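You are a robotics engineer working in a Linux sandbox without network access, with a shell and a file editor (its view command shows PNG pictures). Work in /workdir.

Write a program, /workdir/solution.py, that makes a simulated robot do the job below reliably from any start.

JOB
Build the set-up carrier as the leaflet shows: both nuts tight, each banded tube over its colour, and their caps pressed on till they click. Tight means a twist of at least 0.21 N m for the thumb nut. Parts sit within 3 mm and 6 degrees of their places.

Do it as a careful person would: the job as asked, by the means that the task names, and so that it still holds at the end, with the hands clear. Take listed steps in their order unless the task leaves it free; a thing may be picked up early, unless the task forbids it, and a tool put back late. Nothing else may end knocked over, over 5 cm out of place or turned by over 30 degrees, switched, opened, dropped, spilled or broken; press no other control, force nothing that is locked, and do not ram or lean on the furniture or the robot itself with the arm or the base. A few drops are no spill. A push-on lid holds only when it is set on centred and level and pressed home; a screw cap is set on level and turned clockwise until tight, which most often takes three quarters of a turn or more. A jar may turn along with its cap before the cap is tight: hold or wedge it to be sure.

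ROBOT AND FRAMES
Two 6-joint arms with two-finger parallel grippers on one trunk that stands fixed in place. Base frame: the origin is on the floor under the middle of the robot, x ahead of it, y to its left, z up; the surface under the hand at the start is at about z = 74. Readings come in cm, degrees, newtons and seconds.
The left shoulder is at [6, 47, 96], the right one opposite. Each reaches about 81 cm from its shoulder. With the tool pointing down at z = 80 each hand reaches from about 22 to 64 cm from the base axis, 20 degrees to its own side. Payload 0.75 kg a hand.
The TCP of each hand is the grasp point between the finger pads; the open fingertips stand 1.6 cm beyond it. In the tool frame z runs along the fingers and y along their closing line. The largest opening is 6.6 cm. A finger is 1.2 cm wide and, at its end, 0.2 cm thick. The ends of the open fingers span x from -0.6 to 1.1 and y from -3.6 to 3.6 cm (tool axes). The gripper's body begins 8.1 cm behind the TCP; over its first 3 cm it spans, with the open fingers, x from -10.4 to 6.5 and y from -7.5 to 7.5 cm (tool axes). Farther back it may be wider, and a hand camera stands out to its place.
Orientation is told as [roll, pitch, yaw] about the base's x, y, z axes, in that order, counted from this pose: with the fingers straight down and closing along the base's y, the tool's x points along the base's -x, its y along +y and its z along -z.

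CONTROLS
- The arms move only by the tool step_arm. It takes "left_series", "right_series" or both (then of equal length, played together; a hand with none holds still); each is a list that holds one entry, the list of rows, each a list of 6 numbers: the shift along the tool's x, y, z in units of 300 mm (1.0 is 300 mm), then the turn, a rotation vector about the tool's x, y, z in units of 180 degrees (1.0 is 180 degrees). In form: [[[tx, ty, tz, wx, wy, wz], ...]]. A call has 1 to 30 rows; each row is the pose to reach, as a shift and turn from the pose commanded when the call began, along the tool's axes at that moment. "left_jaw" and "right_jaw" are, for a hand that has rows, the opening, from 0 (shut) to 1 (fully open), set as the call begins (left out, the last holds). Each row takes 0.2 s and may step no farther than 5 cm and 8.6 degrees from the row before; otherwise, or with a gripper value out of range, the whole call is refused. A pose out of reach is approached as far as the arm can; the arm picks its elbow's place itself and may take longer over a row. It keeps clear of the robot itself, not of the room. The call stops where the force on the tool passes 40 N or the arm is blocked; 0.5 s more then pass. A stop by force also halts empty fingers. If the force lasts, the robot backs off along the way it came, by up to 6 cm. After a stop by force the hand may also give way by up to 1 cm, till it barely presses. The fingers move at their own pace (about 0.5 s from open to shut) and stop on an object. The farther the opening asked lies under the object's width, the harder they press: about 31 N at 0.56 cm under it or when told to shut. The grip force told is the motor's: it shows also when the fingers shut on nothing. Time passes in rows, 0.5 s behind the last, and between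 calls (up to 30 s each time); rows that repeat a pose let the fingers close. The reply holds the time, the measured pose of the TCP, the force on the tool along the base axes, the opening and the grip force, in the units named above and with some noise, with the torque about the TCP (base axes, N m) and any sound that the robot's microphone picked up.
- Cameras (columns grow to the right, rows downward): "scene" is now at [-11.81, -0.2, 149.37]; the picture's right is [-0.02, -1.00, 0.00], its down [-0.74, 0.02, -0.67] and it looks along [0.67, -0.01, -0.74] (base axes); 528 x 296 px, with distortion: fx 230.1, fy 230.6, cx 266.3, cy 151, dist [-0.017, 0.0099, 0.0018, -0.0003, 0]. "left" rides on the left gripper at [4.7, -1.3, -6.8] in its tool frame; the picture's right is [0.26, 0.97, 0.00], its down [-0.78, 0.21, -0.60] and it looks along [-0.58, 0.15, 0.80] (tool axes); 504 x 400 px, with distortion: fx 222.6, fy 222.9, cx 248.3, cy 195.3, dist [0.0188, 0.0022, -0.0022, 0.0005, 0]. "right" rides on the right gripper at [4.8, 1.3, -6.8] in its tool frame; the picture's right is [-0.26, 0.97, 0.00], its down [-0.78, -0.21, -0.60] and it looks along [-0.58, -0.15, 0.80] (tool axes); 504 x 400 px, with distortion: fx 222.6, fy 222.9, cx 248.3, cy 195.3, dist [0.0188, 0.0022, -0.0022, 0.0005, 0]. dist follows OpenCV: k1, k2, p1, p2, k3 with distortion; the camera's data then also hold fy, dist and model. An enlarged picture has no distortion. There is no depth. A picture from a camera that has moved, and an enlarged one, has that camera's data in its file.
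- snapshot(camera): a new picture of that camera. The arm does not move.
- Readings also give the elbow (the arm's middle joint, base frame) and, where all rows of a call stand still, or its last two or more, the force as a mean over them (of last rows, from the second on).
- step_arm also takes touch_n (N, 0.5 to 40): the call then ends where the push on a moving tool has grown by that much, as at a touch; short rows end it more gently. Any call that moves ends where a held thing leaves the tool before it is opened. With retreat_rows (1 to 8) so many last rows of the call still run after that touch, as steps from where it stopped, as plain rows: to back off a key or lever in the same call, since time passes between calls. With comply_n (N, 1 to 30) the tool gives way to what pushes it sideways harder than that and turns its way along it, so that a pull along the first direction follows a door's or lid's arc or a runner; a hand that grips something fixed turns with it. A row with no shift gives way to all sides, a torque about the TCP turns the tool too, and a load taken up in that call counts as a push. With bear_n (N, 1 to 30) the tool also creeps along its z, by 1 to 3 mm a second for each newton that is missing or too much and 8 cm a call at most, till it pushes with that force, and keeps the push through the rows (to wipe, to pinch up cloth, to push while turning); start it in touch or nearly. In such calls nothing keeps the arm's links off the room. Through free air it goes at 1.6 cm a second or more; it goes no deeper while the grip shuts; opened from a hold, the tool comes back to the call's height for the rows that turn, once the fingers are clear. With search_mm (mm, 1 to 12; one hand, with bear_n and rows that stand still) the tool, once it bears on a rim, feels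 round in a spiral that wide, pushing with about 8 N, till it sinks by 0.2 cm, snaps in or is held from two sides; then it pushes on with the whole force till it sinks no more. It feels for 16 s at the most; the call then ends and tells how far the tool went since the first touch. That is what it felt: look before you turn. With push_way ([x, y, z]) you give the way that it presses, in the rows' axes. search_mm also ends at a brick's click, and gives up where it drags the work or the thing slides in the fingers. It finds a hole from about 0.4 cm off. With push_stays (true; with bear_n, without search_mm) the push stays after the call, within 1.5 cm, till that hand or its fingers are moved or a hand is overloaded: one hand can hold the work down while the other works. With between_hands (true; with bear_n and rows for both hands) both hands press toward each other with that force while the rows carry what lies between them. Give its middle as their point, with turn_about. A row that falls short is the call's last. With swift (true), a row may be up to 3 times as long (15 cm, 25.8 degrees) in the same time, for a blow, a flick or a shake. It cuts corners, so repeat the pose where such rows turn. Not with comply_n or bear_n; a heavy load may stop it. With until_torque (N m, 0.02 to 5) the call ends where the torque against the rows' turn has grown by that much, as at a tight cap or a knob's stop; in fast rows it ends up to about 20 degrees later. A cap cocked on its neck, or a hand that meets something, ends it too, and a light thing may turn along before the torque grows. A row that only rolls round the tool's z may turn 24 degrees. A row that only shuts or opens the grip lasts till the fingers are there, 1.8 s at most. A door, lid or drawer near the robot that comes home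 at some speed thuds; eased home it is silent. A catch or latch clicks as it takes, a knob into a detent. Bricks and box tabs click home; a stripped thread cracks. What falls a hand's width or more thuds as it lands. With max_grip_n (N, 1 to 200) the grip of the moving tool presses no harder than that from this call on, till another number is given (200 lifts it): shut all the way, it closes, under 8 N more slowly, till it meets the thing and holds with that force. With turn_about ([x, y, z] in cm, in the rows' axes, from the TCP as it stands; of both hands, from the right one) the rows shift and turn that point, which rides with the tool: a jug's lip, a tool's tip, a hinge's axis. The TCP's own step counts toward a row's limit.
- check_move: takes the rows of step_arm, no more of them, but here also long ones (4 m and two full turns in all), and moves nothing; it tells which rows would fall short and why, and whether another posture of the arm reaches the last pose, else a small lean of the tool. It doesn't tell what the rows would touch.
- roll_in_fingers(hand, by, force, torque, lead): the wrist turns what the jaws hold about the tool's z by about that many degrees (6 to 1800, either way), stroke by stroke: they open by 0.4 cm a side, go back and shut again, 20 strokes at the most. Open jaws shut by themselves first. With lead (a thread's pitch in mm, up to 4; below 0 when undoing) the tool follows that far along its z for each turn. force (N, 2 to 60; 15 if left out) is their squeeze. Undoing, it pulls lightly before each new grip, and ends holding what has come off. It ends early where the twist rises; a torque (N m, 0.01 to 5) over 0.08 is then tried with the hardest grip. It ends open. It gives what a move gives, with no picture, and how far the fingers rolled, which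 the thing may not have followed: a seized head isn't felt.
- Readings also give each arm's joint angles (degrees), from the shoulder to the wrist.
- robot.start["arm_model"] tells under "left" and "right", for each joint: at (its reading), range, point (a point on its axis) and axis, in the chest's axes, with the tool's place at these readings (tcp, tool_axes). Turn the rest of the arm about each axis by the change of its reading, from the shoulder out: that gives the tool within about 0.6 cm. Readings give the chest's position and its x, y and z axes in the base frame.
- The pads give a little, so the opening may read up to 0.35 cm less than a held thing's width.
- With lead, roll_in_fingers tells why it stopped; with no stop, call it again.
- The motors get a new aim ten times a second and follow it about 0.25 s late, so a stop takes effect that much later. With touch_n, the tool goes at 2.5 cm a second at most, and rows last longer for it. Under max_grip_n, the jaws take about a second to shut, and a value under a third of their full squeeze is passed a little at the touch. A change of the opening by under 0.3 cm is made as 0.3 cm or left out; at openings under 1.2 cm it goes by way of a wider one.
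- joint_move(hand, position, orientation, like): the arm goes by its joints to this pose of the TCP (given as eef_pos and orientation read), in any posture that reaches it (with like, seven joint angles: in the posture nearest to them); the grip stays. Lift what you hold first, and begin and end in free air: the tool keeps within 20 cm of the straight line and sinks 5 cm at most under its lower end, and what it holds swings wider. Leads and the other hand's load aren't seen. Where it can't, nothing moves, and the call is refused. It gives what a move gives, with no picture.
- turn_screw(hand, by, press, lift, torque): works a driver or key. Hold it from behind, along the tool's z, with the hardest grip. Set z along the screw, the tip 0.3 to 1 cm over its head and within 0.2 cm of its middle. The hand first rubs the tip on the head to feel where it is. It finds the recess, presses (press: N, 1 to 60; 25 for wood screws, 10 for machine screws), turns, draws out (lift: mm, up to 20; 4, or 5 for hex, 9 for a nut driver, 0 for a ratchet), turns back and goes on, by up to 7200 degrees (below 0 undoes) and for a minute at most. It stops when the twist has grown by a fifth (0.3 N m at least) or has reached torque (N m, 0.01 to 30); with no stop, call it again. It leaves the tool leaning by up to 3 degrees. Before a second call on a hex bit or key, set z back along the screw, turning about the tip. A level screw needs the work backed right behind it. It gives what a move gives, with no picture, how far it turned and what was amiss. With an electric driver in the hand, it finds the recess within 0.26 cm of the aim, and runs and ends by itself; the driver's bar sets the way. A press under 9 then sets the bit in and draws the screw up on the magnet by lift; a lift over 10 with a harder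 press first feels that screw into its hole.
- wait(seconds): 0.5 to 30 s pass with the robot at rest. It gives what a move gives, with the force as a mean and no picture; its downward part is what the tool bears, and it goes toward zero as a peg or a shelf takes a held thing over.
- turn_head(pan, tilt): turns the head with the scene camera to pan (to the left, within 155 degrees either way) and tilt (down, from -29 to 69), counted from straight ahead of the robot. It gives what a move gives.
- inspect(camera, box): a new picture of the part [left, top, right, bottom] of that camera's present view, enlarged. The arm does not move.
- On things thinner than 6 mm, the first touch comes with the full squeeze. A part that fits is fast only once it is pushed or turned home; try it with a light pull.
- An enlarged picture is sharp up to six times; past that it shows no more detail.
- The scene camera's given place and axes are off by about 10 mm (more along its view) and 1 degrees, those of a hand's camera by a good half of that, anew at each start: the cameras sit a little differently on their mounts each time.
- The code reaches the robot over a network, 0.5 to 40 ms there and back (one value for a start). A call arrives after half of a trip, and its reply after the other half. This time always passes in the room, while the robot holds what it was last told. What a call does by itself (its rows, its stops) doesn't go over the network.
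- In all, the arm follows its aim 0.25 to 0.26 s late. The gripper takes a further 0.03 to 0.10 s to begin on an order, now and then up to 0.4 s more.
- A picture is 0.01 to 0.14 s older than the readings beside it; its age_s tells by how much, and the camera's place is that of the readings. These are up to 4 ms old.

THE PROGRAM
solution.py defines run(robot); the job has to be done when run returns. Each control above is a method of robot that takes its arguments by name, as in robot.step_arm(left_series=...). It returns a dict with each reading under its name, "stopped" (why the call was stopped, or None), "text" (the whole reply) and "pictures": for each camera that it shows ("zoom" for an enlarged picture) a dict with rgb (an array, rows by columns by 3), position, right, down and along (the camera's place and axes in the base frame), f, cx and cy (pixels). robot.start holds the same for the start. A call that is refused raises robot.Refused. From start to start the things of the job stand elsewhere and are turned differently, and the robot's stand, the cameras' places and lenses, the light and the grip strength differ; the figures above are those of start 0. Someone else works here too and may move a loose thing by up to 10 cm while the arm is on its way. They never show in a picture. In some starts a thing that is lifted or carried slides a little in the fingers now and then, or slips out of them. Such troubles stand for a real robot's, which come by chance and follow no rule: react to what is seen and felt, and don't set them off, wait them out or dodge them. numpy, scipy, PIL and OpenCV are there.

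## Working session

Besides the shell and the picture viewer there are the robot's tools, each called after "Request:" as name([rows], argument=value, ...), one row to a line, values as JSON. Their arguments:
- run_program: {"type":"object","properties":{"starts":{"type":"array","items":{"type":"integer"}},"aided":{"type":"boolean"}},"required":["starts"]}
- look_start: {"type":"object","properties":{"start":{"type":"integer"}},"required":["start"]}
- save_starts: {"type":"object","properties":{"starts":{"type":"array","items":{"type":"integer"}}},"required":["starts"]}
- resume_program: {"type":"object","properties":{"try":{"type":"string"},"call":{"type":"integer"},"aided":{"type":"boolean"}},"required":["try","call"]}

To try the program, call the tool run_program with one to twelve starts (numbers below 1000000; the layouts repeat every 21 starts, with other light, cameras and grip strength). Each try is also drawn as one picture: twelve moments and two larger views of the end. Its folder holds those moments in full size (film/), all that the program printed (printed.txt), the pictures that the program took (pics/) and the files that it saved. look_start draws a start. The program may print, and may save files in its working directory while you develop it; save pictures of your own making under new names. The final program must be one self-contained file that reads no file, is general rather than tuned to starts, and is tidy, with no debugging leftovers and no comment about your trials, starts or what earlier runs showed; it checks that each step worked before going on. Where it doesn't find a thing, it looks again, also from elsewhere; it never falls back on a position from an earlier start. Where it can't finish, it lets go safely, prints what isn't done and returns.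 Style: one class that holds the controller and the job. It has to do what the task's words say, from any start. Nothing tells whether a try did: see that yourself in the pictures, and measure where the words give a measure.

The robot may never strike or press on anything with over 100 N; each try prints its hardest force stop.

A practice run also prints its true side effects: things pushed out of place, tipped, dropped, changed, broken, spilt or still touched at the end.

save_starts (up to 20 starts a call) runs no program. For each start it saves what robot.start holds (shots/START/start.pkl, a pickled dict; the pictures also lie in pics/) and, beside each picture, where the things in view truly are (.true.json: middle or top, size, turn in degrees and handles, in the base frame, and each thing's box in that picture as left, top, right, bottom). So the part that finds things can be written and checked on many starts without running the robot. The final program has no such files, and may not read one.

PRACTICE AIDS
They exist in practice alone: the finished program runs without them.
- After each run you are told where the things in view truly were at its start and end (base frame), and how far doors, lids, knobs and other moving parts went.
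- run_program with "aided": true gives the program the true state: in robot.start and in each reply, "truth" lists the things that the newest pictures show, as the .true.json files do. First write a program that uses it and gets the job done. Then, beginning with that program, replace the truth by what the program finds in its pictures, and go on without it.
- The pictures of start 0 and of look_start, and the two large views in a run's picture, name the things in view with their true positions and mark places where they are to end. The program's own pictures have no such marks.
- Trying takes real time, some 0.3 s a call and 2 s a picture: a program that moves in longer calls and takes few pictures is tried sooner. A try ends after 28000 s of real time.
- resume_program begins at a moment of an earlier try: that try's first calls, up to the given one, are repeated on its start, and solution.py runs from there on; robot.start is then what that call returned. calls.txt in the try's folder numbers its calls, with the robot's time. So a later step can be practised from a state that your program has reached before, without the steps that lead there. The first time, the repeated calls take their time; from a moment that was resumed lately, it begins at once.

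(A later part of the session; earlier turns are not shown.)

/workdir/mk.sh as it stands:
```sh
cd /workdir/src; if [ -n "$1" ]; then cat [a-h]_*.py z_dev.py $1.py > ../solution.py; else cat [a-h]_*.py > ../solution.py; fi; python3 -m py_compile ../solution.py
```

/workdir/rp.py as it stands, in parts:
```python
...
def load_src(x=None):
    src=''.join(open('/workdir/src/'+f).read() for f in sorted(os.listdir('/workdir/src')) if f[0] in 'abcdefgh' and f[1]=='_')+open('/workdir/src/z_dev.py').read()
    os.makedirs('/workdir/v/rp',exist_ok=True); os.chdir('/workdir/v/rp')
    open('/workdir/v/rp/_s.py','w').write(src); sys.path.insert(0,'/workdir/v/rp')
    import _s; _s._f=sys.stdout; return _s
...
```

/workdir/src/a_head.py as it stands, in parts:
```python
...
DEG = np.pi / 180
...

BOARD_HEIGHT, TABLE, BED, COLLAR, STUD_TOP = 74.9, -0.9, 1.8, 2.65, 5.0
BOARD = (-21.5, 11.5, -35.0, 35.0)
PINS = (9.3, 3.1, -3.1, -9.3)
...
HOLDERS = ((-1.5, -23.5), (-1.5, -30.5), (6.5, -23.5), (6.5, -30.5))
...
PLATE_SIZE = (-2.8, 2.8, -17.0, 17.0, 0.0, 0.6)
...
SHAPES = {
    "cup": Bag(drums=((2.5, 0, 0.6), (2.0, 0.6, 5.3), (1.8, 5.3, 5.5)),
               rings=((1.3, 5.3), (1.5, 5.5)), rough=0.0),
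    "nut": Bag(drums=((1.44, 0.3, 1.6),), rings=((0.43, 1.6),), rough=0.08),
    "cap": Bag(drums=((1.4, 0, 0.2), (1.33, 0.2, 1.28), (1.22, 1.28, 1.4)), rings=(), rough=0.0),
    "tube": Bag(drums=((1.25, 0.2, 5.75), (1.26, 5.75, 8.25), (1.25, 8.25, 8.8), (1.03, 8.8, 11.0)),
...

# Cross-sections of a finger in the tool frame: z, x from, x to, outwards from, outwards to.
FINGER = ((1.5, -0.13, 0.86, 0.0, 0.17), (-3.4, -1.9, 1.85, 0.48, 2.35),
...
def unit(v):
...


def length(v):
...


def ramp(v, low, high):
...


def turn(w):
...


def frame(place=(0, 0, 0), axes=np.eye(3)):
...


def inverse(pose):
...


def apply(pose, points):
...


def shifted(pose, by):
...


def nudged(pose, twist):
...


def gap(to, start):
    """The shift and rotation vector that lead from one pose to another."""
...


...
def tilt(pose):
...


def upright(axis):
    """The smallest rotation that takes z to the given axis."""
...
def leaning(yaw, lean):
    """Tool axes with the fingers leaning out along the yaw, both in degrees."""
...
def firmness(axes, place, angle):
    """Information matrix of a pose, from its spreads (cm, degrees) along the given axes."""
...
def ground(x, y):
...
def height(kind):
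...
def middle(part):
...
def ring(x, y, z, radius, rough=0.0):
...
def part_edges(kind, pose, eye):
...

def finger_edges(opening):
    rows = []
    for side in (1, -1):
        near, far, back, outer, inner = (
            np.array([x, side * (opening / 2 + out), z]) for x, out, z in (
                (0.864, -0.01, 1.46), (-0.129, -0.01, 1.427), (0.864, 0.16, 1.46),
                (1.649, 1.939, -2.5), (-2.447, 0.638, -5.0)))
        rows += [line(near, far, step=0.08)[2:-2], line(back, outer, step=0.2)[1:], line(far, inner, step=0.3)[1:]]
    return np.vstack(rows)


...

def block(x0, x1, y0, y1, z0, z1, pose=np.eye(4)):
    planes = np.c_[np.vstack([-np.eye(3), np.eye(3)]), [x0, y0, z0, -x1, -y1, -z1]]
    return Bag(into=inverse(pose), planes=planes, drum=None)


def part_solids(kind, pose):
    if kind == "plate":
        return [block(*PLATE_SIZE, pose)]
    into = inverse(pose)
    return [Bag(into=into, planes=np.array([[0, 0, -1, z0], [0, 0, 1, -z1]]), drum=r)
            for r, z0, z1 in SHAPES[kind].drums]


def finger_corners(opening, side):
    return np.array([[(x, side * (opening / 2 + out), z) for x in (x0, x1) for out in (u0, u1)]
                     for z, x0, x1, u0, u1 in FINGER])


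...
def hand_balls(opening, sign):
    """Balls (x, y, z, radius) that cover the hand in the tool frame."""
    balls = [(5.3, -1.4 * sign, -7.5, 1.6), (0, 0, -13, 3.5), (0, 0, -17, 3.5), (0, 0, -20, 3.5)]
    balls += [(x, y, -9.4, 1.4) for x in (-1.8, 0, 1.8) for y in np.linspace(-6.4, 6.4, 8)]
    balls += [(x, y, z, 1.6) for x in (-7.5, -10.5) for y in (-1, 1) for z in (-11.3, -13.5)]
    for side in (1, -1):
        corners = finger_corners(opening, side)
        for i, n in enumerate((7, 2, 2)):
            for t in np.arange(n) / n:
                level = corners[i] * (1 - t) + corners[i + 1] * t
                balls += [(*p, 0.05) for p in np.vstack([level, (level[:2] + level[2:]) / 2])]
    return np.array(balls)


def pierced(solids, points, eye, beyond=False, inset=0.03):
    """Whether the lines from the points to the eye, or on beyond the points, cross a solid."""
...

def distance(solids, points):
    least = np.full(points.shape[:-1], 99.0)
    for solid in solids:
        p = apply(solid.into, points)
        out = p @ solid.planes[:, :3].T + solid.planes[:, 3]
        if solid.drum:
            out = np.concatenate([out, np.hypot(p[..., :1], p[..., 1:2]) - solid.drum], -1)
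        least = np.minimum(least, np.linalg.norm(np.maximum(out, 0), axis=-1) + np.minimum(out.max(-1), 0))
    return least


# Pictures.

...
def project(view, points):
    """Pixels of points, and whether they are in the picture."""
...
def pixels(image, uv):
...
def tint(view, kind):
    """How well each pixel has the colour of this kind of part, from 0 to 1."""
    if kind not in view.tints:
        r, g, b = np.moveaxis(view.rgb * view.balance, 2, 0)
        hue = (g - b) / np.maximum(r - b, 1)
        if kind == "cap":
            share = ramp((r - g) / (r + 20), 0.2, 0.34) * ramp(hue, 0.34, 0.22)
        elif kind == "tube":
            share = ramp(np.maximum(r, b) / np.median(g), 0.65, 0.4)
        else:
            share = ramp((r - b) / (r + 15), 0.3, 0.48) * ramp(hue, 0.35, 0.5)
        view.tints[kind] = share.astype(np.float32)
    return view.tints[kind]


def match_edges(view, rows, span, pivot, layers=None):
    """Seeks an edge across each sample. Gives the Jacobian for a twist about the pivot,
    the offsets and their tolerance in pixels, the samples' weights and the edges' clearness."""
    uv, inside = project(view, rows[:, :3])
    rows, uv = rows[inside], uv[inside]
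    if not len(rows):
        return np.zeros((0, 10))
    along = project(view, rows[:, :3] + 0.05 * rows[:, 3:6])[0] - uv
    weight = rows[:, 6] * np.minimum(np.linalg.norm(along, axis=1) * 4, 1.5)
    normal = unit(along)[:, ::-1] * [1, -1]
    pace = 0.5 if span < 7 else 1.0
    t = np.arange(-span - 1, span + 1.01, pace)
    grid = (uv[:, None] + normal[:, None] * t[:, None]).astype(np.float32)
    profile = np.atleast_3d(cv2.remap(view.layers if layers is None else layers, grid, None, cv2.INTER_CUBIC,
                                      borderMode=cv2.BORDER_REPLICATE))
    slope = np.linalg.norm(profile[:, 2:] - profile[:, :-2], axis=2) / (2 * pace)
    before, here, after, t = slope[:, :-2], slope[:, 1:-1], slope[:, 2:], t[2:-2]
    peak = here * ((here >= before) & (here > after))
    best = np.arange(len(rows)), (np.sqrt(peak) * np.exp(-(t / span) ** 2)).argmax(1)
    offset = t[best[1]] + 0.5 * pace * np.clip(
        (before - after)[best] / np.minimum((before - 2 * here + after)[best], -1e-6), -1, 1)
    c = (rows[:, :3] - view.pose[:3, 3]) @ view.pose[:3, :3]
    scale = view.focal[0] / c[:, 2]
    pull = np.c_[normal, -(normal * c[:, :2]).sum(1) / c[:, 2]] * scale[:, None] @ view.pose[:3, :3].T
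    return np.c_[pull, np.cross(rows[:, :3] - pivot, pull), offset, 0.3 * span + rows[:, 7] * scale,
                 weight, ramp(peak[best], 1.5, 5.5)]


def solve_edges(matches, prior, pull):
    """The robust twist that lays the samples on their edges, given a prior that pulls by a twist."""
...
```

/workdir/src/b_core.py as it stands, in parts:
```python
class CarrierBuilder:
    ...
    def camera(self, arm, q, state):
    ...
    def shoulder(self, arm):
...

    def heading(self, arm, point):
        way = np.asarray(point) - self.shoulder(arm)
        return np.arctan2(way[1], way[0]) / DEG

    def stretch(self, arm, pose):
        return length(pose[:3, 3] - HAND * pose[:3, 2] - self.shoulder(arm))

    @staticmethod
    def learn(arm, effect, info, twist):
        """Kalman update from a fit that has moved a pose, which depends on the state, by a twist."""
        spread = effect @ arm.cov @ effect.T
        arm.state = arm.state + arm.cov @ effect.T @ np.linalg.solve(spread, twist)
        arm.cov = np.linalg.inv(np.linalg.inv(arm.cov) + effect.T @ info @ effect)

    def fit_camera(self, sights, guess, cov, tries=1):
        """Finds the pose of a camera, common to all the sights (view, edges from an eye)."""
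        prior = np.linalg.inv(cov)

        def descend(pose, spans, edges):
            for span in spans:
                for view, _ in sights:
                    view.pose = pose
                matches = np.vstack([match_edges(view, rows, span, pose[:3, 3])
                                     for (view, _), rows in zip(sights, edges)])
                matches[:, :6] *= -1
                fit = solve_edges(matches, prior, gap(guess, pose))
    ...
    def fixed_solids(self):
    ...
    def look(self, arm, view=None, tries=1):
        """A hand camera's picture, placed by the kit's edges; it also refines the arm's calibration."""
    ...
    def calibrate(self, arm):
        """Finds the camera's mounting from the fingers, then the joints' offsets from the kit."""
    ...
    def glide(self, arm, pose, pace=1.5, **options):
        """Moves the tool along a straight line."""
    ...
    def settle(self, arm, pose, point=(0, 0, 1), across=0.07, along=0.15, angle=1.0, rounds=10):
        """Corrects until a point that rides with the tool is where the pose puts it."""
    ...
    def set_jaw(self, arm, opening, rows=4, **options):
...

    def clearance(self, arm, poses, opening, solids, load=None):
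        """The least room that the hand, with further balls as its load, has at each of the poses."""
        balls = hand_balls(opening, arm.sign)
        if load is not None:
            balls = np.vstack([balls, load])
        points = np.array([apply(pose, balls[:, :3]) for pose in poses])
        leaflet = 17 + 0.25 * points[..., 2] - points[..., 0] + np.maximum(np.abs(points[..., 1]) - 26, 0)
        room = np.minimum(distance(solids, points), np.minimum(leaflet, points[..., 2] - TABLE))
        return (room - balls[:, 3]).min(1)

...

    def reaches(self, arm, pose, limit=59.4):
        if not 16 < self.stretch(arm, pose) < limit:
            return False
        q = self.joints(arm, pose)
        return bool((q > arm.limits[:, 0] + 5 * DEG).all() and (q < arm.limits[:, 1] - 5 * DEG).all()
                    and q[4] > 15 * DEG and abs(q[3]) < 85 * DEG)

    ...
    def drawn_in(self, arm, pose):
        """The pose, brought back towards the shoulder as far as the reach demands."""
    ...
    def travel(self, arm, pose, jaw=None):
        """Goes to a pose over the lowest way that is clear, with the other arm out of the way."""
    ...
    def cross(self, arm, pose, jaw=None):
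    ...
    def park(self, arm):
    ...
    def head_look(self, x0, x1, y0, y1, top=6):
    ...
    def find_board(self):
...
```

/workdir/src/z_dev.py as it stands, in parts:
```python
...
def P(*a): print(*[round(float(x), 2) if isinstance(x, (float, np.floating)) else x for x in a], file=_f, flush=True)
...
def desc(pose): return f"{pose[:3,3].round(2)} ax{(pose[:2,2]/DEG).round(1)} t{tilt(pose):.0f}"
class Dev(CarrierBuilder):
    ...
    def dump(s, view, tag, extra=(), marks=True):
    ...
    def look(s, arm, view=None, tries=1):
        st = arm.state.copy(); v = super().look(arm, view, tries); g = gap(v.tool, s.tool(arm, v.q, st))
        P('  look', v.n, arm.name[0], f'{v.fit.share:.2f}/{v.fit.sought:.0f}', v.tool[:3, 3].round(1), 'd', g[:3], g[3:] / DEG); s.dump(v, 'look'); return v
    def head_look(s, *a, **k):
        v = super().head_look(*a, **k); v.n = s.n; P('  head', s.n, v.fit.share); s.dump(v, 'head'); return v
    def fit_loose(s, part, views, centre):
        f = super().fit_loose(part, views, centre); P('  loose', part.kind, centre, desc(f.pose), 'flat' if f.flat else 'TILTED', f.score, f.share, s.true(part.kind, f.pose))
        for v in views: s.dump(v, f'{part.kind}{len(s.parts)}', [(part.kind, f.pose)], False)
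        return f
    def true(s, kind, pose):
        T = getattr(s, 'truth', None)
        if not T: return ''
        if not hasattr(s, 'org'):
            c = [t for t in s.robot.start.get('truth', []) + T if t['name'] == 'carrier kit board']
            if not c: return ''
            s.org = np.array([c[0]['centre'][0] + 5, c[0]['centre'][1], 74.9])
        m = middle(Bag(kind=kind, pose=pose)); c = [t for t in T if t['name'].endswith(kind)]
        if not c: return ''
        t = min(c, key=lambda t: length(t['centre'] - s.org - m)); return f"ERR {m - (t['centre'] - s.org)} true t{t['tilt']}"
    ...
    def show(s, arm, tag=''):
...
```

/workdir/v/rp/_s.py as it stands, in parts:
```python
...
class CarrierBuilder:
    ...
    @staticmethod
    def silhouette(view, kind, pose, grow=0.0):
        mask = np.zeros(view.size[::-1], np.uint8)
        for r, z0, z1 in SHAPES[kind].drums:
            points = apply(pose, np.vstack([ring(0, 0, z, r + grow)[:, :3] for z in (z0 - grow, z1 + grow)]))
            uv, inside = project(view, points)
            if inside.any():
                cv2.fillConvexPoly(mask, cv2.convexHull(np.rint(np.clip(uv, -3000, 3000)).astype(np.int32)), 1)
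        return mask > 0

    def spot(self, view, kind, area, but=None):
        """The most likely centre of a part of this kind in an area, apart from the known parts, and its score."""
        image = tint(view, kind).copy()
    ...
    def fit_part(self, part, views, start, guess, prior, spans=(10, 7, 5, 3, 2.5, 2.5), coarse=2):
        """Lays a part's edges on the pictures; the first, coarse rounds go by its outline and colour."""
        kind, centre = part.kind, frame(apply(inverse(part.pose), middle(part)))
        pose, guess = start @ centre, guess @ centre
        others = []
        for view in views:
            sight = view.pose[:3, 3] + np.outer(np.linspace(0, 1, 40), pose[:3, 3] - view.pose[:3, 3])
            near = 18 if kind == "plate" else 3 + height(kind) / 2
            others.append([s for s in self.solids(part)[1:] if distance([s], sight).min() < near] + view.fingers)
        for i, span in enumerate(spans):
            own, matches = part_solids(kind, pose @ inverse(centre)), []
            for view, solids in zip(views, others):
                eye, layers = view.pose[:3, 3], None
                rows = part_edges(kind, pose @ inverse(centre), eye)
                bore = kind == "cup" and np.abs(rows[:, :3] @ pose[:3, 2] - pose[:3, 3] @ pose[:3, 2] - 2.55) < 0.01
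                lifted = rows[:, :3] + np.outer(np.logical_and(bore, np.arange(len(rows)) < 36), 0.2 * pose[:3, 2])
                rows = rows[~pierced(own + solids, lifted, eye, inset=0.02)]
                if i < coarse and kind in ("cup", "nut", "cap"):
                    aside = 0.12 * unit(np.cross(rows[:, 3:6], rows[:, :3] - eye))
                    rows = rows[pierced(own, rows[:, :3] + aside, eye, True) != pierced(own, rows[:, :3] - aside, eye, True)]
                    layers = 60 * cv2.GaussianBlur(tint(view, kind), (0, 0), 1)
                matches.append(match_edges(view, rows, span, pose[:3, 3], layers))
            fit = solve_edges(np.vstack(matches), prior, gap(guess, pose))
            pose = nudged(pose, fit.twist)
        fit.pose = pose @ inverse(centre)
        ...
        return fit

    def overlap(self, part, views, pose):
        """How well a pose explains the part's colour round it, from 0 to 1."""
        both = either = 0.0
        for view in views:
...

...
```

```bash
cd /workdir && python3 - <<'EOF'
p='src/a_head.py'; s=open(p).read()
s=s.replace('''# Cross-sections of a finger''','''# How parts are held: heights of the pads' middle on the part, its width, and the tilt from which it rights itself.
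HOLDS = {
    "cup": Bag(levels=(3.8, 4.5), width=4.0, rock=12),
    "nut": Bag(levels=(1.0, 1.2, 1.4), width=2.9, rock=25),
    "cap": Bag(levels=(0.85, 1.05, 1.25), width=2.7, rock=25),
    "tube": Bag(levels=(7.2, 8.2), width=2.5, rock=0),
    "plate": Bag(width=5.6),
}
PAD = np.array([0.3, 0.0, 1.0])
LEANS = (-75, -60, -45, -30, -20, -10, 0, 8, 16, 23, 29, 34, 39, 46, 54, 64, 75)

# Cross-sections of a finger''')
s=s.replace('''    balls = [(5.3, -1.4 * sign, -7.5, 1.6), (0, 0, -13, 3.5), (0, 0, -17, 3.5), (0, 0, -20, 3.5)]
    balls += [(x, y, -9.4, 1.4) for x in (-1.8, 0, 1.8) for y in np.linspace(-6.4, 6.4, 8)]
    balls += [(x, y, z, 1.6) for x in''','''    balls = [(5.3, -1.4 * sign, -7.5, 1.9), (0, 0, -13, 3.8), (0, 0, -17, 3.8), (0, 0, -20, 3.8)]
    balls += [(x, y, -9.4, 1.7) for x in (-1.8, 0, 1.8) for y in np.linspace(-6.4, 6.4, 8)]
    balls += [(x, y, z, 1.9) for x in''')
s=s.replace("balls += [(*p, 0.05) for p in","balls += [(*p, 0.13 - 0.03 * p[2]) for p in")
s=s.replace('''            share = ramp((r - b) / (r + 15), 0.3, 0.48) * ramp(hue, 0.35, 0.5)
''','''            share = ramp((r - b) / (r + 15), 0.3, 0.48) * ramp(hue, 0.35, 0.5)
        if kind == "nut":
            v, u = np.indices(r.shape)
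            rays = np.dstack([(np.dstack([u, v]) - view.centre) / view.focal, np.ones(r.shape)]) @ view.pose[:3, :3].T
            x, y, _ = np.moveaxis(view.pose[:3, 3] - rays * view.pose[2, 3] / np.minimum(rays[..., 2:], -0.01), 2, 0)
            board = (x > BOARD[0] + 0.3) & (x < BOARD[1] - 0.3) & (np.abs(y) < BOARD[3] - 0.3)
            yellow = np.minimum(r - b, view.rgb[..., 0] - view.rgb[..., 2])
            share = np.maximum(share, board * ramp(view.rgb[..., :2].min(2), 205, 230) * ramp(yellow, 14, 26))
''')
open(p,'w').write(s)

p='src/b_core.py'; s=open(p).read()
old=s[s.index("    def clearance("):s.index("    @staticmethod\n    def load")]
new='''    @staticmethod
    def clearance(arm, poses, opening, solids, load=None):
        """The room that each ball of the hand, and of its load, has at each of the poses."""
        balls, poses = hand_balls(opening, arm.sign), np.asarray(poses)
        if load is not None:
            balls = np.vstack([balls, load])
        points = balls[:, :3] @ poses[:, :3, :3].transpose(0, 2, 1) + poses[:, None, :3, 3]
        leaflet = 17 + 0.25 * points[..., 2] - points[..., 0] + np.maximum(np.abs(points[..., 1]) - 26, 0)
        return np.minimum(distance(solids, points), np.minimum(leaflet, points[..., 2] - TABLE)) - balls[:, 3]

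'''
s=s.replace(old,new)
open(p,'w').write(s)

p='src/a_head.py'; s=open(p).read()
old=s[s.index("def block("):s.index("def finger_corners")]
new='''def block(x0, x1, y0, y1, z0, z1, pose=np.eye(4)):
    planes = np.c_[np.vstack([-np.eye(3), np.eye(3)]), [x0, y0, z0, -x1, -y1, -z1]]
    corners = apply(pose, [(x, y, z) for x in (x0, x1) for y in (y0, y1) for z in (z0, z1)])
    return Bag(into=inverse(pose), planes=planes, drum=None, low=corners.min(0), high=corners.max(0))


def part_solids(kind, pose):
    if kind == "plate":
        return [block(*PLATE_SIZE, pose)]
    solids = [block(-r, r, -r, r, z0, z1, pose) for r, z0, z1 in SHAPES[kind].drums]
    for solid in solids:
        solid.drum, solid.planes = -solid.planes[0, 3], solid.planes[[2, 5]]
    return solids


'''
s=s.replace(old,new)
old=s[s.index("def distance("):s.index("# Pictures.")]
new='''def distance(solids, points, most=6.0):
    least = np.full(points.shape[:-1], most)
    x, y, z = np.moveaxis(points, -1, 0).copy()
    for solid in solids:
        low, high = solid.low - most, solid.high + most
        near = (x > low[0]) & (x < high[0]) & (y > low[1]) & (y < high[1]) & (z < high[2])
        p = apply(solid.into, points[near])
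        out = solid.planes[:, :3] @ p.T + solid.planes[:, 3:]
        if solid.drum:
            out = np.vstack([out, np.hypot(p[:, 0], p[:, 1]) - solid.drum])
        least[near] = np.minimum(least[near], np.linalg.norm(np.maximum(out, 0), axis=0) + np.minimum(out.max(0), 0))
    return least


'''
s=s.replace(old,new)
# the cup's mouth is open: its solid for self-hiding ends at the bore's rim
open(p,'w').write(s)
EOF
cat > src/c_parts.py <<'EOF'

    # ---- Finding and measuring parts

    def support(self, x, y):
        """The height at which a loose part would stand."""
        floor = np.where((np.abs(x) < 3.6) & (np.abs(y) < 17.5), BED, ground(x, y))
        over = apply(inverse(self.plate.pose), np.stack([x, y, floor], -1))
        on_plate = (np.abs(over[..., :2]) < (2.8, 17)).all(-1) & (self.plate.place != "held")
        return np.where(on_plate, self.plate.pose[2, 3] + 0.6, floor)

    def screens(self, view, kind, but=None):
        """What can hide a part of this kind without having its colour."""
        alike = ("cup", "nut") if kind in ("cup", "nut") else (kind,)
        return self.fixed_solids()[1:] + view.fingers + [
            s for p in self.parts if p is not but and p.kind not in alike for s in part_solids(p.kind, p.pose)]

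    @staticmethod
    def cover(view, points, solids, image):
        """For each row of points: the share of the visible ones that have the colour, and the share that is visible."""
        uv, seen = project(view, points)
        colour = pixels(image, uv) * seen
        likely = (colour.mean(1) > 0.15) | (len(points) == 1)
        seen[likely] &= ~pierced(solids, points[likely].reshape(-1, 3), view.pose[:3, 3],
                                 inset=-0.15).reshape(-1, points.shape[1])
        return likely * (colour * seen).sum(1) / (seen.sum(1) + 0.12 * (~seen).sum(1)), seen.mean(1)

    def spot(self, view, kind, area, but=None):
        """The most likely centre of a part of this kind in an area, apart from the known parts, or None."""
        image = tint(view, kind).copy()
        for part in self.parts:
            if part is not but and part.kind in ("cup", "nut", "cap") and (part.kind == "cap") == (kind == "cap"):
                image[silhouette(view, part.kind, part.pose, 0.3)] *= 0.35 if kind == "cup" else 0
        x, y = np.mgrid[area[0]:area[1]:0.4, area[2]:area[3]:0.4].reshape(2, -1)
        centres = np.c_[x, y, self.support(x, y) + height(kind) / 2]
        score = self.cover(view, centres[:, None] + filling(kind), self.screens(view, kind, but), image)[0]
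        best = (score > score.max() - 0.02) & (np.linalg.norm(centres - centres[score.argmax()], axis=1) < 2)
        return centres[best].mean(0) if score.max() > (0.6 if kind == "cup" else 0.4) else None

    def fit_part(self, part, views, start, guess, prior, spans=(10, 7, 5, 3, 2.5, 2.5), coarse=2):
        """Lays a part's edges on the pictures; the first, coarse rounds go by its outline and colour."""
        kind, centre = part.kind, frame(apply(inverse(part.pose), middle(part)))
        pose, guess = start @ centre, guess @ centre
        others, solids = [], self.solids(part)
        for view in views:
            sight = view.pose[:3, 3] + np.outer(np.linspace(0, 1, 60), pose[:3, 3] - view.pose[:3, 3])
            near = 18 if kind == "plate" else 2.5 + height(kind) / 2
            others.append([s for s in solids if ((sight > s.low - near) & (sight < s.high + near)).all(1).any()]
                          + view.fingers)
        for i, span in enumerate(spans):
            own, matches = part_solids(kind, pose @ inverse(centre)), []
            for view, solids in zip(views, others):
                eye, layers = view.pose[:3, 3], None
                rows = part_edges(kind, pose @ inverse(centre), eye)
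                rows = rows[~pierced(own[:2 if kind == "cup" else None] + solids, rows[:, :3], eye, inset=0.02)]
                if i < coarse and kind in ("cup", "nut", "cap"):
                    aside = 0.12 * unit(np.cross(rows[:, 3:6], rows[:, :3] - eye))
                    rows = rows[pierced(own, rows[:, :3] + aside, eye, True) != pierced(own, rows[:, :3] - aside, eye, True)]
                    layers = 60 * cv2.GaussianBlur(tint(view, kind), (0, 0), 1)
                matches.append(match_edges(view, rows, span, pose[:3, 3], layers))
            fit = solve_edges(np.vstack(matches), prior, gap(guess, pose))
            pose = nudged(pose, fit.twist)
        fit.pose = pose @ inverse(centre)
        fit.spread = np.sqrt(np.diag(np.linalg.inv(fit.info + prior)))
        fit.score = (fit.share + self.overlap(part, views, fit.pose)) / 2 if kind in ("cup", "nut", "cap") else fit.share
        return fit

    def overlap(self, part, views, pose):
        """How well a pose explains the part's colour round it, from 0 to 1."""
        both = either = 0.0
        for view in views:
            inner = silhouette(view, part.kind, pose)
            v, u = np.nonzero(silhouette(view, part.kind, pose, 0.7))
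            uv = np.c_[u, v][self.random.permutation(len(u))[:700]]
            rays = unit(np.c_[(uv - view.centre) / view.focal, np.ones(len(uv))])
            points = apply(view.pose, rays * (length(apply(pose, Z * height(part.kind) / 2) - view.pose[:3, 3]) - 1))
            alike = [s for p in self.parts if p is not part and p.kind != "plate" for s in part_solids(p.kind, p.pose)
                     if (p.kind == "cap") == (part.kind == "cap")]
            uv = uv[~pierced(alike + view.fingers, points, view.pose[:3, 3], True, -0.1)
                    & ~pierced(self.screens(view, part.kind, part), points, view.pose[:3, 3])]
            colour, shape = pixels(tint(view, part.kind), uv), pixels(inner, uv)
            both, either = both + (colour * shape).sum(), either + np.maximum(colour, shape).sum()
        return both / (either + 5)

    def fit_loose(self, part, views):
        """The pose of a loose part near its last place: standing flat if that fits, else lying any way."""
        kind, half = part.kind, height(part.kind) / 2
        shifts = np.mgrid[-1.8:1.9:0.3, -1.8:1.9:0.3, -1.2:1.3:0.3].reshape(3, -1).T
        points = (middle(part) + shifts)[:, None] + filling(kind)[::2] @ part.pose[:3, :3].T
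        score = np.mean([self.cover(view, points, self.screens(view, kind, part), tint(view, kind))[0]
                         for view in views], 0) - 0.03 * np.linalg.norm(shifts * (1, 1, 2), axis=1)
        centre = middle(part) + shifts[score > score.max() - 0.02].mean(0)

        def attempt(place, axis, prior):
            pose = frame(place - half * axis, upright(axis))
            return self.fit_part(part, views, pose, pose, prior, (14, 10, 7, 5, 3, 2.5, 2.5), 3)

        eye, flats = views[-1].pose[:3, 3], []
        floors = set(self.support(*(centre[:2, None] + np.array([[-2, -2, 2, 2], [-2, 2, -2, 2]]))))
        for floor in floors:
            place = eye + (centre - eye) * (floor + half - eye[2]) / (centre[2] - eye[2])
            fit = attempt(place, Z, firmness(np.eye(3), (2, 2, 0.003), 0.03))
            if self.support(*fit.pose[:2, 3]) == floor:
                flats.append(fit)
        flat = max(flats, key=lambda f: f.score, default=Bag(score=0.0))
        flat.flat = True
        if flat.score > (0.75 if floors == {0.0} else 0.92):
            return flat
        outward = [-X, X, -Y, Y][int(np.argmin(np.abs(centre[[0, 0, 1, 1]] - BOARD)))]
        axes = [turn(Z * swing * DEG) @ (Z * np.cos(lean * DEG) + outward * np.sin(lean * DEG))
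                for lean, swings in ((15, (0,)), (35, (0, 90, 180, 270)), (60, (-40, 0, 40)),
                                     (90, range(0, 360, 45)), (180, (0,))) for swing in swings]
        fits = [attempt(centre, axis, firmness(np.eye(3), (2, 2, 0.6), 30)) for axis in axes + [part.pose[:3, 2]]]
        best = max(fits, key=lambda f: f.score - 0.0003 * tilt(f.pose))
        best.flat = False
        return flat if flat.score > best.score - (0.08 if tilt(best.pose) < 7 else 0.03) else best

    def place_by(self, part, views):
        """Updates a loose part's pose from pictures; tells whether they show it."""
        fit = self.fit_loose(part, views)
        if fit.score > 0.5:
            part.pose, part.flat = fit.pose, fit.flat
        return fit.score > 0.5

    def forget(self, part):
        self.parts, part.place = [p for p in self.parts if p is not part], "lost"

    def lacking(self, kind):
        return (2 if kind == "nut" else 4) - sum(p.kind == kind for p in self.parts)

    def discover(self, view, area, kinds=("cup", "nut", "cap")):
        """Adds the lacking parts that a picture shows in an area."""
        for kind in kinds:
            while self.lacking(kind):
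                centre = self.spot(view, kind, area)
                if centre is None:
                    break
                part = Bag(kind=kind, pose=frame(centre - Z * height(kind) / 2), place="loose", flat=True)
                self.place_by(part, [view])
                self.parts.append(part)

    def track(self, view):
        """Follows the loose parts near a hand's camera that are no longer where they were."""
        for part in [p for p in self.parts if p.place == "loose" and p.kind in ("cup", "nut", "cap")]:
            was, kind = middle(part), part.kind
            if length(was - view.pose[:3, 3]) > 28:
                continue
            share, seen = self.cover(view, (was + filling(kind))[None], self.screens(view, kind), tint(view, kind))
            if seen[0] > 0.6 and share[0] < (0.45 if part.flat else 0.2):
                centre = self.spot(view, kind, np.repeat(was[:2], 2) + (-11, 11, -11, 11), part)
                if centre is None:
                    self.forget(part)
                else:
                    part.pose = frame(centre - Z * height(kind) / 2)
                    self.place_by(part, [view])

    def survey(self):
        """Finds the loose cups, nuts and caps afresh with the head camera."""
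        for arm in self.arms:
            self.park(arm)
        for part in [p for p in self.parts if p.place == "loose" and p.kind in ("cup", "nut", "cap")]:
            self.forget(part)
        views = [(self.head_look(-26, 15, y0 - 2, y1 + 2), (-26, 15.5, y0, y1)) for y0, y1 in ((0, 39), (-39.5, 0.4))]
        for kind in ("cup", "nut", "cap"):
            for view, area in views:
                self.discover(view, area, [kind])
EOF
cat > src/d_grasp.py <<'EOF'

    # ---- Planning how a part gets to its place

    def holds(self, arm, part, pose, rock=0):
        """For each way to hold the part (lean, level): the cost and tool pose of the best that is free at a pose.
        With rock, the part may be tilted by that much, so that the tool leans less."""
        spec, heading = HOLDS[part.kind], self.heading(arm, pose[:3, 3])
        radius, rest = SHAPES[part.kind].drums[0][0], upright(pose[:3, 2])
        ways = []
        for lean in LEANS:
            eased = np.clip(np.clip(lean, -20, 34), lean - rock, lean + rock)
            for swing in range(-165, 181, 15):
                axes = rest @ leaning(heading + swing, eased)
                axis = axes @ leaning(0, lean)[2]
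                foot = pose[:3, 3] + Z * radius * abs(np.sin((lean - eased) * DEG))
                for rank, level in enumerate(spec.levels if axes[2, 2] < -0.5 else ()):
                    tool = frame(foot + level * axis - axes @ PAD, axes)
                    stretch = self.stretch(arm, tool)
                    if 22 < stretch < 59.6:
                        cost = (0.8 * rank + ramp(stretch, 56.5, 59.6) ** 2 + abs(swing) / 70 + abs(lean - eased) / 10
                                + 5 * (1 + axes[2, 2]) + 2 * abs(axes[2, 1]) + 2 * max(axes[2, 0], 0))
                        ways.append(Bag(key=(lean, level), tool=tool, cost=cost, pose=frame(foot, upright(axis))))
        best = {}
        if ways:
            room = self.clearance(arm, [w.tool for w in ways], spec.width + 1.1, self.solids(part))
            for way, least, crowding in zip(ways, room.min(1), np.exp(-np.maximum(room, 0) / 0.4).sum(1)):
                way.cost += 0.2 * crowding + 100 * (least < 0.1)
            for way in sorted(ways, key=lambda w: w.cost):
                if way.cost < 100 and way.key not in best and self.reaches(arm, way.tool):
                    best[way.key] = way
        return best

    @staticmethod
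    def matched(arm, takes, leaves):
        """The cheapest transfer with the same hold at both ends, or None."""
        plans = [Bag(arm=arm, take=takes[key].tool, leave=way.tool, goal=way.pose, cost=takes[key].cost + way.cost)
                 for key, way in leaves.items() if key in takes]
        return min(plans, key=lambda p: p.cost, default=None)

    def stations(self, part, arms):
        """Places within the reach of these arms where a part can be set down to be taken anew."""
        if part.kind == "tube":
            seats = [(0, y, TUBE_SEAT) for y in PINS] + [(x, y, 0) for x, y in HOLDERS]
            return [frame(seat) for seat in seats if all(length(t.pose[:3, 3] - seat) > 2.5 for t in self.tubes)]
        radius = SHAPES[part.kind].drums[0][0]
        x, y = np.mgrid[BOARD[0] + radius + 0.85:BOARD[1] - radius - 1:0.5, -30:31].reshape(2, -1)
        points = np.c_[x, y, np.full_like(x, 1.4)]
        room = distance(self.solids(part)[1:], points) - radius
        far = np.max([np.linalg.norm((points - self.shoulder(arm))[:, :2], axis=1) for arm in arms], 0)
        cost = (np.maximum(far, 54) / 4 - 1.5 * np.minimum(room, 3) + 100 * (room < 0.8)
                + 0.03 * np.linalg.norm(points - part.pose[:3, 3], axis=1))
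        places = []
        while cost.min() < 100 and len(places) < 3:
            places.append(frame(points[cost.argmin()] * (1, 1, 0)))
            cost[np.linalg.norm(points - points[cost.argmin()], axis=1) < 5] = 200
        return places

    def plan(self, part, goal):
        """The next transfer that brings a part nearer to its goal: straight there, or to a station."""
        takes = {arm.name: self.holds(arm, part, part.pose) for arm in self.arms}
        leaves = {arm.name: self.holds(arm, part, goal) for arm in self.arms}
        if part.kind == "nut":
            leaves = {name: {key: way for key, way in ways.items() if key[0] == min(abs(k[0]) for k in ways)}
                      for name, ways in leaves.items()}
        plans = []
        for arm in self.arms:
            direct = self.matched(arm, takes[arm.name], leaves[arm.name])
            if direct and (part.kind != "nut" or part.flat):
                direct.final = True
                plans.append(direct)
        least = min((way.cost for ways in leaves.values() for way in ways.values()), default=0)
        for first in self.arms:
            start = min((way.cost for way in takes[first.name].values()), default=None)
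            for second in self.arms:
                if start is None or not leaves[second.name] or any(p.cost < start + least + 4.5 for p in plans):
                    continue
                for station in self.stations(part, (first, second)):
                    there = self.matched(first, takes[first.name], self.holds(first, part, station, HOLDS[part.kind].rock))
                    onward = there and self.matched(second, self.holds(second, part, station), leaves[second.name])
                    if onward:
                        there.final, there.cost = False, there.cost + onward.cost + 3
                        plans.append(there)
                        if part.kind != "tube":
                            break
        return min(plans, key=lambda p: p.cost, default=None)

    # ---- Taking and leaving parts

    def vantage(self, arm, tool, back=7.0, opening=6.6):
        """A free pose from which the hand's camera looks at what the tool would grip."""
        ways = (unit(0.3 * Z - tool[:3, 2]), unit(1.5 * Z - tool[:3, 2]), Z)
        poses = [self.drawn_in(arm, shifted(tool, way * (back + more))) for more in (0, 2, 4, 7) for way in ways]
        free = self.clearance(arm, poses, opening, self.solids()).min(1) > 0.6
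        return poses[free.argmax() if free.any() else -1]

    def side_views(self, arm, point):
        """Two pictures of a point, from its left and its right."""
        views = []
        for swing in (50, -50):
            axes = leaning(self.heading(arm, point) + swing, 12)
            self.travel(arm, self.vantage(arm, frame(point, axes)), 6.6)
            views.append(self.look(arm))
        return views

    def approach(self, part, goal):
        """Brings a hand over a loose part and measures it. Gives the plan and the pictures, or None."""
        for _ in range(4):
            plan, was = self.plan(part, goal), middle(part)
            arm = plan.arm if plan else min(self.arms, key=lambda a: length(self.shoulder(a) - was))
            take = plan.take if plan else frame(was, leaning(self.heading(arm, was), 20))
            self.travel(arm, self.vantage(arm, take), 6.6)
            views = [self.look(arm)]
            self.track(views[0])
            if part.place == "lost":
                return None
            if length(middle(part) - was) > 2.5:
                continue
            if not (self.place_by(part, views) and part.flat):
                views += self.side_views(arm, middle(part))
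                if not self.place_by(part, views):
                    self.forget(part)
                    return None
            plan = self.plan(part, goal)
            if not plan:
                return None
            if plan.arm is arm:
                plan.views = views
                return plan
        return None

    def take(self, part, plan):
        """Grips a part as planned and lifts it clear; tells whether the hand has it."""
        arm, spec = plan.arm, HOLDS[part.kind]
        up = unit(Z - plan.take[:3, 1] * plan.take[2, 1])
        top = max(solid.high[2] for solid in part_solids(part.kind, part.pose))
        rise = up * (top + 1.6 - apply(plan.take, PAD)[2]) / up[2]
        self.travel(arm, shifted(plan.take, rise), spec.width + 1.2)
        if part.place == "loose":
            view, was = self.look(arm), part.pose
            prior = firmness(np.eye(3), (0.3, 0.3, 0.003), 0.03) if part.flat else firmness(np.eye(3), 0.06, 2)
            fit = self.fit_part(part, [view], was, was, prior)
            if fit.score < 0.5 or length(gap(fit.pose, was)[:3]) > 0.7:
                self.track(view)
                return False
            part.pose, plan.take = fit.pose, shifted(plan.take, gap(fit.pose, was)[:3])
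        self.settle(arm, shifted(plan.take, rise), PAD, 0.2, 0.6, 2, 3)
        self.glide(arm, shifted(plan.take, 0.15 * up), 0.8)
        self.settle(arm, plan.take, PAD, 0.12, 0.1, 2, 4)
        self.set_jaw(arm, 0, 5)
        if abs(arm.opening - spec.width + 0.1) > 0.55:
            self.let_go(arm, spec.width + 1.2, rise)
            return False
        grip = inverse(self.tool(arm)) @ part.pose
        grip = frame(grip[:3, 3] * (1, 0, 1), upright(unit(grip[:3, 2] * (1, 0, 1))))
        depth = 2.2 if part.place == "holder" else 5.0 if part.kind == "tube" and part.place != "loose" else 0.0
        arm.held, arm.grip, part.place = part, grip, "held"
        self.check_grip(arm)
        self.glide(arm, shifted(self.tool(arm), Z * (depth + 2)), 0.8)
        return self.holding(arm)

    def holding(self, arm):
        """Whether the fingers still have the part; if not, it is given up as lost."""
        if arm.held and arm.opening < min(HOLDS[arm.held.kind].width - 1, 3):
            self.forget(arm.held)
            arm.held = None
        return arm.held is not None

    def check_grip(self, arm):
        """Measures how the part sits in the fingers; tells whether the picture shows it there."""
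        if not self.holding(arm):
            return False
        part, view = arm.held, self.look(arm)
        guess, axes = view.tool @ arm.grip, view.tool[:3, :3]
        fit = self.fit_part(part, [view], guess, guess, firmness(axes, (0.15, 0.05, 0.15), (1, 3, 1)))
        arm.fit = fit
        if fit.score > 0.45:
            part.pose, arm.grip = fit.pose, inverse(view.tool) @ fit.pose
        return fit.score > 0.45

    @staticmethod
    def tool_for(arm, goal, like):
        """The tool's pose, turned about like the given one, that brings the held round part to a goal."""
        axes = upright(goal[:3, 2]) @ upright(like[:3, :3] @ arm.grip[:3, 2]).T @ like[:3, :3]
        return frame(goal[:3, 3] - axes @ arm.grip[:3, 3], axes)

    def align(self, plan, rise, across):
        """Carries the held part to just over its goal and lines it up; tells whether it is there."""
        arm = plan.arm
        self.travel(arm, self.tool_for(arm, shifted(plan.goal, Z * (rise + 1.2)), plan.leave))
        for _ in range(4):
            before = arm.held.pose
            if not self.check_grip(arm):
                return False
            if arm.held.pose[2, 3] < plan.goal[2, 3] + rise + 0.5 and length(gap(arm.held.pose, before)[:3]) < 0.06:
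                return True
            self.settle(arm, self.tool_for(arm, shifted(plan.goal, Z * rise), plan.leave), arm.grip[:3, 3], across, 0.2)
        return self.holding(arm)

    def lower(self, plan, beyond=0.25, pace=0.3):
        """Lowers the held part onto its goal; tells how far over it the part has stopped."""
        arm = plan.arm
        self.glide(arm, self.tool_for(arm, shifted(plan.goal, -Z * beyond), self.tool(arm)), pace, free=False)
        return arm.held.pose[2, 3] - plan.goal[2, 3]

    def let_go(self, arm, opening, away):
        self.set_jaw(arm, opening)
        arm.held = None
        self.glide(arm, shifted(self.tool(arm), away), 0.8)
EOF
python3 - <<'EOF'
p='/workdir/src/a_head.py'; s=open(p).read()
s=s.replace('''def match_edges(''','''def silhouette(view, kind, pose, grow=0.0):
    mask = np.zeros(view.size[::-1], np.uint8)
    for r, z0, z1 in SHAPES[kind].drums:
        points = apply(pose, np.vstack([ring(0, 0, z, r + grow)[:, :3] for z in (z0 - grow, z1 + grow)]))
        uv, inside = project(view, points)
        if inside.any():
            cv2.fillConvexPoly(mask, cv2.convexHull(np.rint(np.clip(uv, -3000, 3000)).astype(np.int32)), 1)
    return mask > 0


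def match_edges(''')
s=s.replace('''def finger_edges(''','''def filling(kind):
    """Points that fill an upright part, from its centre."""
    radius = max(SHAPES[kind].drums, key=lambda drum: drum[2] - drum[1])[0]
    return np.vstack([ring(0, 0, z * height(kind), r * radius)[::k, :3]
                      for z in (-0.4, 0, 0.4) for r, k in ((0.9, 3), (0.5, 5))])


def finger_edges(''')
s=s.replace("BOARD_HEIGHT, TABLE, BED, COLLAR, STUD_TOP = 74.9, -0.9, 1.8, 2.65, 5.0","BOARD_HEIGHT, TABLE, BED, COLLAR, STUD_TOP, TUBE_SEAT = 74.9, -0.9, 1.8, 2.65, 5.0, 2.8")
open(p,'w').write(s)
p='/workdir/src/b_core.py'; s=open(p).read()
s=s.replace("def reaches(self, arm, pose, limit=59.4):","def reaches(self, arm, pose, limit=59.6):")
open(p,'w').write(s)
p='/workdir/src/z_dev.py'; s=open(p).read()
old=s[s.index("    def fit_loose("):s.index("    def true(")]
new='''    def fit_loose(s, part, views):
        f = super().fit_loose(part, views); P('  loose', part.kind, len(views), desc(f.pose), 'flat' if f.flat else 'TILTED', f.score, f.share, s.true(part.kind, f.pose))
        for v in views: s.dump(v, f'{part.kind}{len(s.parts)}', [(part.kind, f.pose)], False)
        return f
    def check_grip(s, arm):
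        part = arm.held; g0 = arm.grip; r = super().check_grip(arm)
        if arm.held:
            g = gap(arm.grip, g0); P('  grip', s.n, r, arm.fit.score, arm.fit.share, 'o', arm.opening, 'in', arm.grip[:3, 3], 'd', g[:3], (arm.grip[:3, 2] - g0[:3, 2]) / DEG, 'sp', arm.fit.spread[:3], desc(part.pose), s.true(part.kind, part.pose)); s.dump(s.lastview, 'grip', [(part.kind, part.pose)])
        else: P('  grip LOST', s.n, arm.opening)
        return r
    def plan(s, part, goal):
        t = time.process_time(); p = super().plan(part, goal)
        def yl(T): return f"yaw{np.arctan2(-T[0,1],T[1,1])/DEG:.0f} lean{np.arcsin(-T[2,0])/DEG:.0f} roll{np.arcsin(T[2,1])/DEG:.0f} z{apply(T,PAD)[2]:.2f} st{s.stretch(p.arm,T):.1f}"
        P(' plan', part.kind, desc(part.pose), '->', *((p.arm.name, yl(p.take), '|', yl(p.leave), p.goal[:3, 3], p.final, p.cost) if p else (None,)), time.process_time() - t)
        return p
    def lower(s, plan, *a, **k):
        r = super().lower(plan, *a, **k); s.show(plan.arm, '  lower'); return r
'''
s=s.replace(old,new)
s=s.replace("s.dump(v, 'look'); return v","s.lastview = v\n        if v.fit.share < 0.6: s.dump(v, 'look')\n        return v")
open(p,'w').write(s)
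EOF
cat > src/x2.py <<'EOF'
def main(d):
    d.find_board()
    for a in d.arms[::-1]: d.calibrate(a)
    d.survey()
    for y in PINS[::-1]:
        goal=frame((0,y,BED))
        part=min([p for p in d.parts if p.kind=='cup' and p.place=='loose'],key=lambda p:length(p.pose[:3,3]-goal[:3,3]))
        for k in range(4):
            plan=d.approach(part,goal)
            if not plan: break
            if not d.take(part,plan): P('take failed'); continue
            a=plan.arm
            if not d.align(plan,1.1 if plan.final else 0.6,0.07 if plan.final else 0.25): P('align failed')
            d.lower(plan); d.check_grip(a)
            d.let_go(a,5.0,Z*3.5); part.place='loose'
            d.travel(a,d.vantage(a,plan.leave),6.6); v=d.look(a)
            f=d.fit_part(part,[v],plan.goal,plan.goal,firmness(np.eye(3),0.3,5)); P('AFTER',desc(f.pose),f.score,f.share,d.true('cup',f.pose)); d.dump(v,'after',[('cup',f.pose)])
            part.pose=f.pose
            if plan.final:
                if length(f.pose[:3,3]-goal[:3,3])<0.2: part.place='set'; part.pose=goal
                else: part.place='odd'
                break
EOF
sh mk.sh x2
```

```text
(no output)
```

Request:
run_program(starts=[0,6], aided=true)

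```text
start 0: the program ran to its end; ended at 72 s after 39 calls; force stops 0; side effects: none; picture: runs/010_start0/film.png
truly, at the start (base frame, cm): short yellow cup middle [59.6, 18.1, 77.6], turned 177.0 degrees; short yellow cup middle [45.7, 26.9, 77.6], turned -20.0 degrees; short yellow cup middle [53.5, 27.3, 77.6], turned 15.0 degrees; short yellow cup middle [57.9, -1.9, 77.6], turned -67.0 degrees; keeper plate middle [35.5, -6.0, 76.6], turned -90.0 degrees; blue-banded master tube middle [47.5, -29.5, 80.4], turned -90.0 degrees; white-banded master tube middle [55.5, -29.5, 80.4], turned -90.0 degrees; green-banded master tube middle [47.5, -36.5, 80.4], turned -90.0 degrees; orange-banded master tube middle [55.5, -36.5, 80.4], turned -90.0 degrees; thumb nut middle [26.4, 13.5, 75.1], turned -103.0 degrees; thumb nut middle [40.4, 19.3, 75.7], turned -71.0 degrees; small red cap middle [61.2, -14.4, 75.3], turned 116.0 degrees; small red cap middle [29.1, -13.2, 75.6], turned -131.0 degrees; small red cap middle [60.3, -41.4, 75.2], turned -16.0 degrees; small red cap middle [55.2, -40.8, 75.6], turned -5.0 degrees; carrier kit board middle [44.0, -6.0, 75.5], turned -90.0 degrees
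truly, at the end (base frame, cm): short yellow cup middle [59.6, 18.1, 77.6], turned 177.0 degrees; short yellow cup middle [45.7, 26.9, 77.6], turned -20.0 degrees; short yellow cup middle [53.5, 27.3, 77.6], turned 15.0 degrees; short yellow cup middle [56.8, 3.6, 77.6], turned -71.0 degrees; keeper plate middle [35.5, -6.0, 76.6], turned -90.0 degrees; blue-banded master tube middle [47.5, -29.5, 80.4], turned -90.0 degrees; white-banded master tube middle [55.5, -29.5, 80.4], turned -90.0 degrees; green-banded master tube middle [47.5, -36.5, 80.4], turned -90.0 degrees; orange-banded master tube middle [55.5, -36.5, 80.4], turned -90.0 degrees; thumb nut middle [26.4, 13.5, 75.1], turned -103.0 degrees; thumb nut middle [40.4, 19.3, 75.7], turned -71.0 degrees; small red cap middle [61.2, -14.4, 75.3], turned 116.0 degrees; small red cap middle [29.1, -13.2, 75.6], turned -131.0 degrees; small red cap middle [60.3, -41.4, 75.2], turned -16.0 degrees; small red cap middle [55.2, -40.8, 75.6], turned -5.0 degrees; set-up carrier middle [49.0, -6.0, 77.4], turned -90.0 degrees
truly, parts that move: brown mailer right front ear turns from 90 (shut) to 0 (open) degrees: -0 at the start, -0 to -0 on the way, -0 at the end; brown mailer right inner wall turns from 90 (shut) to 0 (open) degrees: 0 at the start, 0 to 0 on the way, 0 at the end
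        ~~~~^^^
  File "solution.py", line 1297, in main
    if not d.take(part,plan): P('take failed'); continue
           ~~~~~~^^^^^^^^^^^
  File "solution.py", line 1151, in take
    self.settle(arm, shifted(plan.take, rise), PAD, 0.2, 0.6, 2, 3)
    ~~~~~~~~~~~^^^^^^^^^^^^^^^^^^^^^^^^^^^^^^^^^^^^^^^^^^^^^^^^^^^^
TypeError: Dev.settle() takes from 3 to 4 positional arguments but 8 were given

start 6: the program ran to its end; ended at 72 s after 39 calls; force stops 0; side effects: none; picture: runs/010_start6/film.png
truly, at the start (base frame, cm): short yellow cup middle [37.8, 21.6, 77.6], turned -137.0 degrees; short yellow cup middle [37.8, 38.9, 77.6], turned 69.0 degrees; short yellow cup middle [72.1, 39.2, 77.3], turned -91.0 degrees; short yellow cup middle [52.5, 32.5, 77.6], turned -74.0 degrees; keeper plate middle [45.5, 9.0, 76.6], turned -90.0 degrees; blue-banded master tube middle [57.5, -14.5, 80.4], turned -90.0 degrees; white-banded master tube middle [65.5, -14.5, 80.4], turned -90.0 degrees; green-banded master tube middle [57.5, -21.5, 80.4], turned -90.0 degrees; orange-banded master tube middle [65.5, -21.5, 80.4], turned -90.0 degrees; thumb nut middle [41.3, 31.6, 75.7], turned 144.0 degrees; thumb nut middle [55.8, 39.2, 75.7], turned -21.0 degrees; small red cap middle [39.2, 8.6, 75.6], turned 43.0 degrees; small red cap middle [38.2, -12.4, 75.6], turned 103.0 degrees; small red cap middle [46.7, -24.3, 75.6], turned 67.0 degrees; small red cap middle [40.7, -23.4, 75.6], turned -22.0 degrees; carrier kit board middle [54.0, 9.0, 75.5], turned -90.0 degrees
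truly, at the end (base frame, cm): short yellow cup middle [37.8, 21.6, 77.6], turned -137.0 degrees; short yellow cup middle [37.8, 38.9, 77.6], turned 69.0 degrees; short yellow cup middle [72.1, 39.2, 77.3], turned -91.0 degrees; short yellow cup middle [52.5, 32.5, 77.6], turned -74.0 degrees; keeper plate middle [45.5, 9.0, 76.6], turned -90.0 degrees; blue-banded master tube middle [57.5, -14.5, 80.4], turned -90.0 degrees; white-banded master tube middle [65.5, -14.5, 80.4], turned -90.0 degrees; green-banded master tube middle [57.5, -21.5, 80.4], turned -90.0 degrees; orange-banded master tube middle [65.5, -21.5, 80.4], turned -90.0 degrees; thumb nut middle [41.3, 31.6, 75.7], turned 144.0 degrees; thumb nut middle [55.8, 39.2, 75.7], turned -21.0 degrees; small red cap middle [39.2, 8.6, 75.6], turned 43.0 degrees; small red cap middle [38.2, -12.4, 75.6], turned 103.0 degrees; small red cap middle [46.7, -24.3, 75.6], turned 67.0 degrees; small red cap middle [40.7, -23.4, 75.6], turned -22.0 degrees; carrier kit board middle [54.0, 9.0, 75.5], turned -90.0 degrees
truly, parts that move: brown mailer right front ear turns from 90 (shut) to 0 (open) degrees: -0 at the start, -0 to -0 on the way, -0 at the end
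        ~~~~^^^
  File "solution.py", line 1297, in main
    if not d.take(part,plan): P('take failed'); continue
           ~~~~~~^^^^^^^^^^^
  File "solution.py", line 1151, in take
    self.settle(arm, shifted(plan.take, rise), PAD, 0.2, 0.6, 2, 3)
    ~~~~~~~~~~~^^^^^^^^^^^^^^^^^^^^^^^^^^^^^^^^^^^^^^^^^^^^^^^^^^^^
TypeError: Dev.settle() takes from 3 to 4 positional arguments but 8 were given
```

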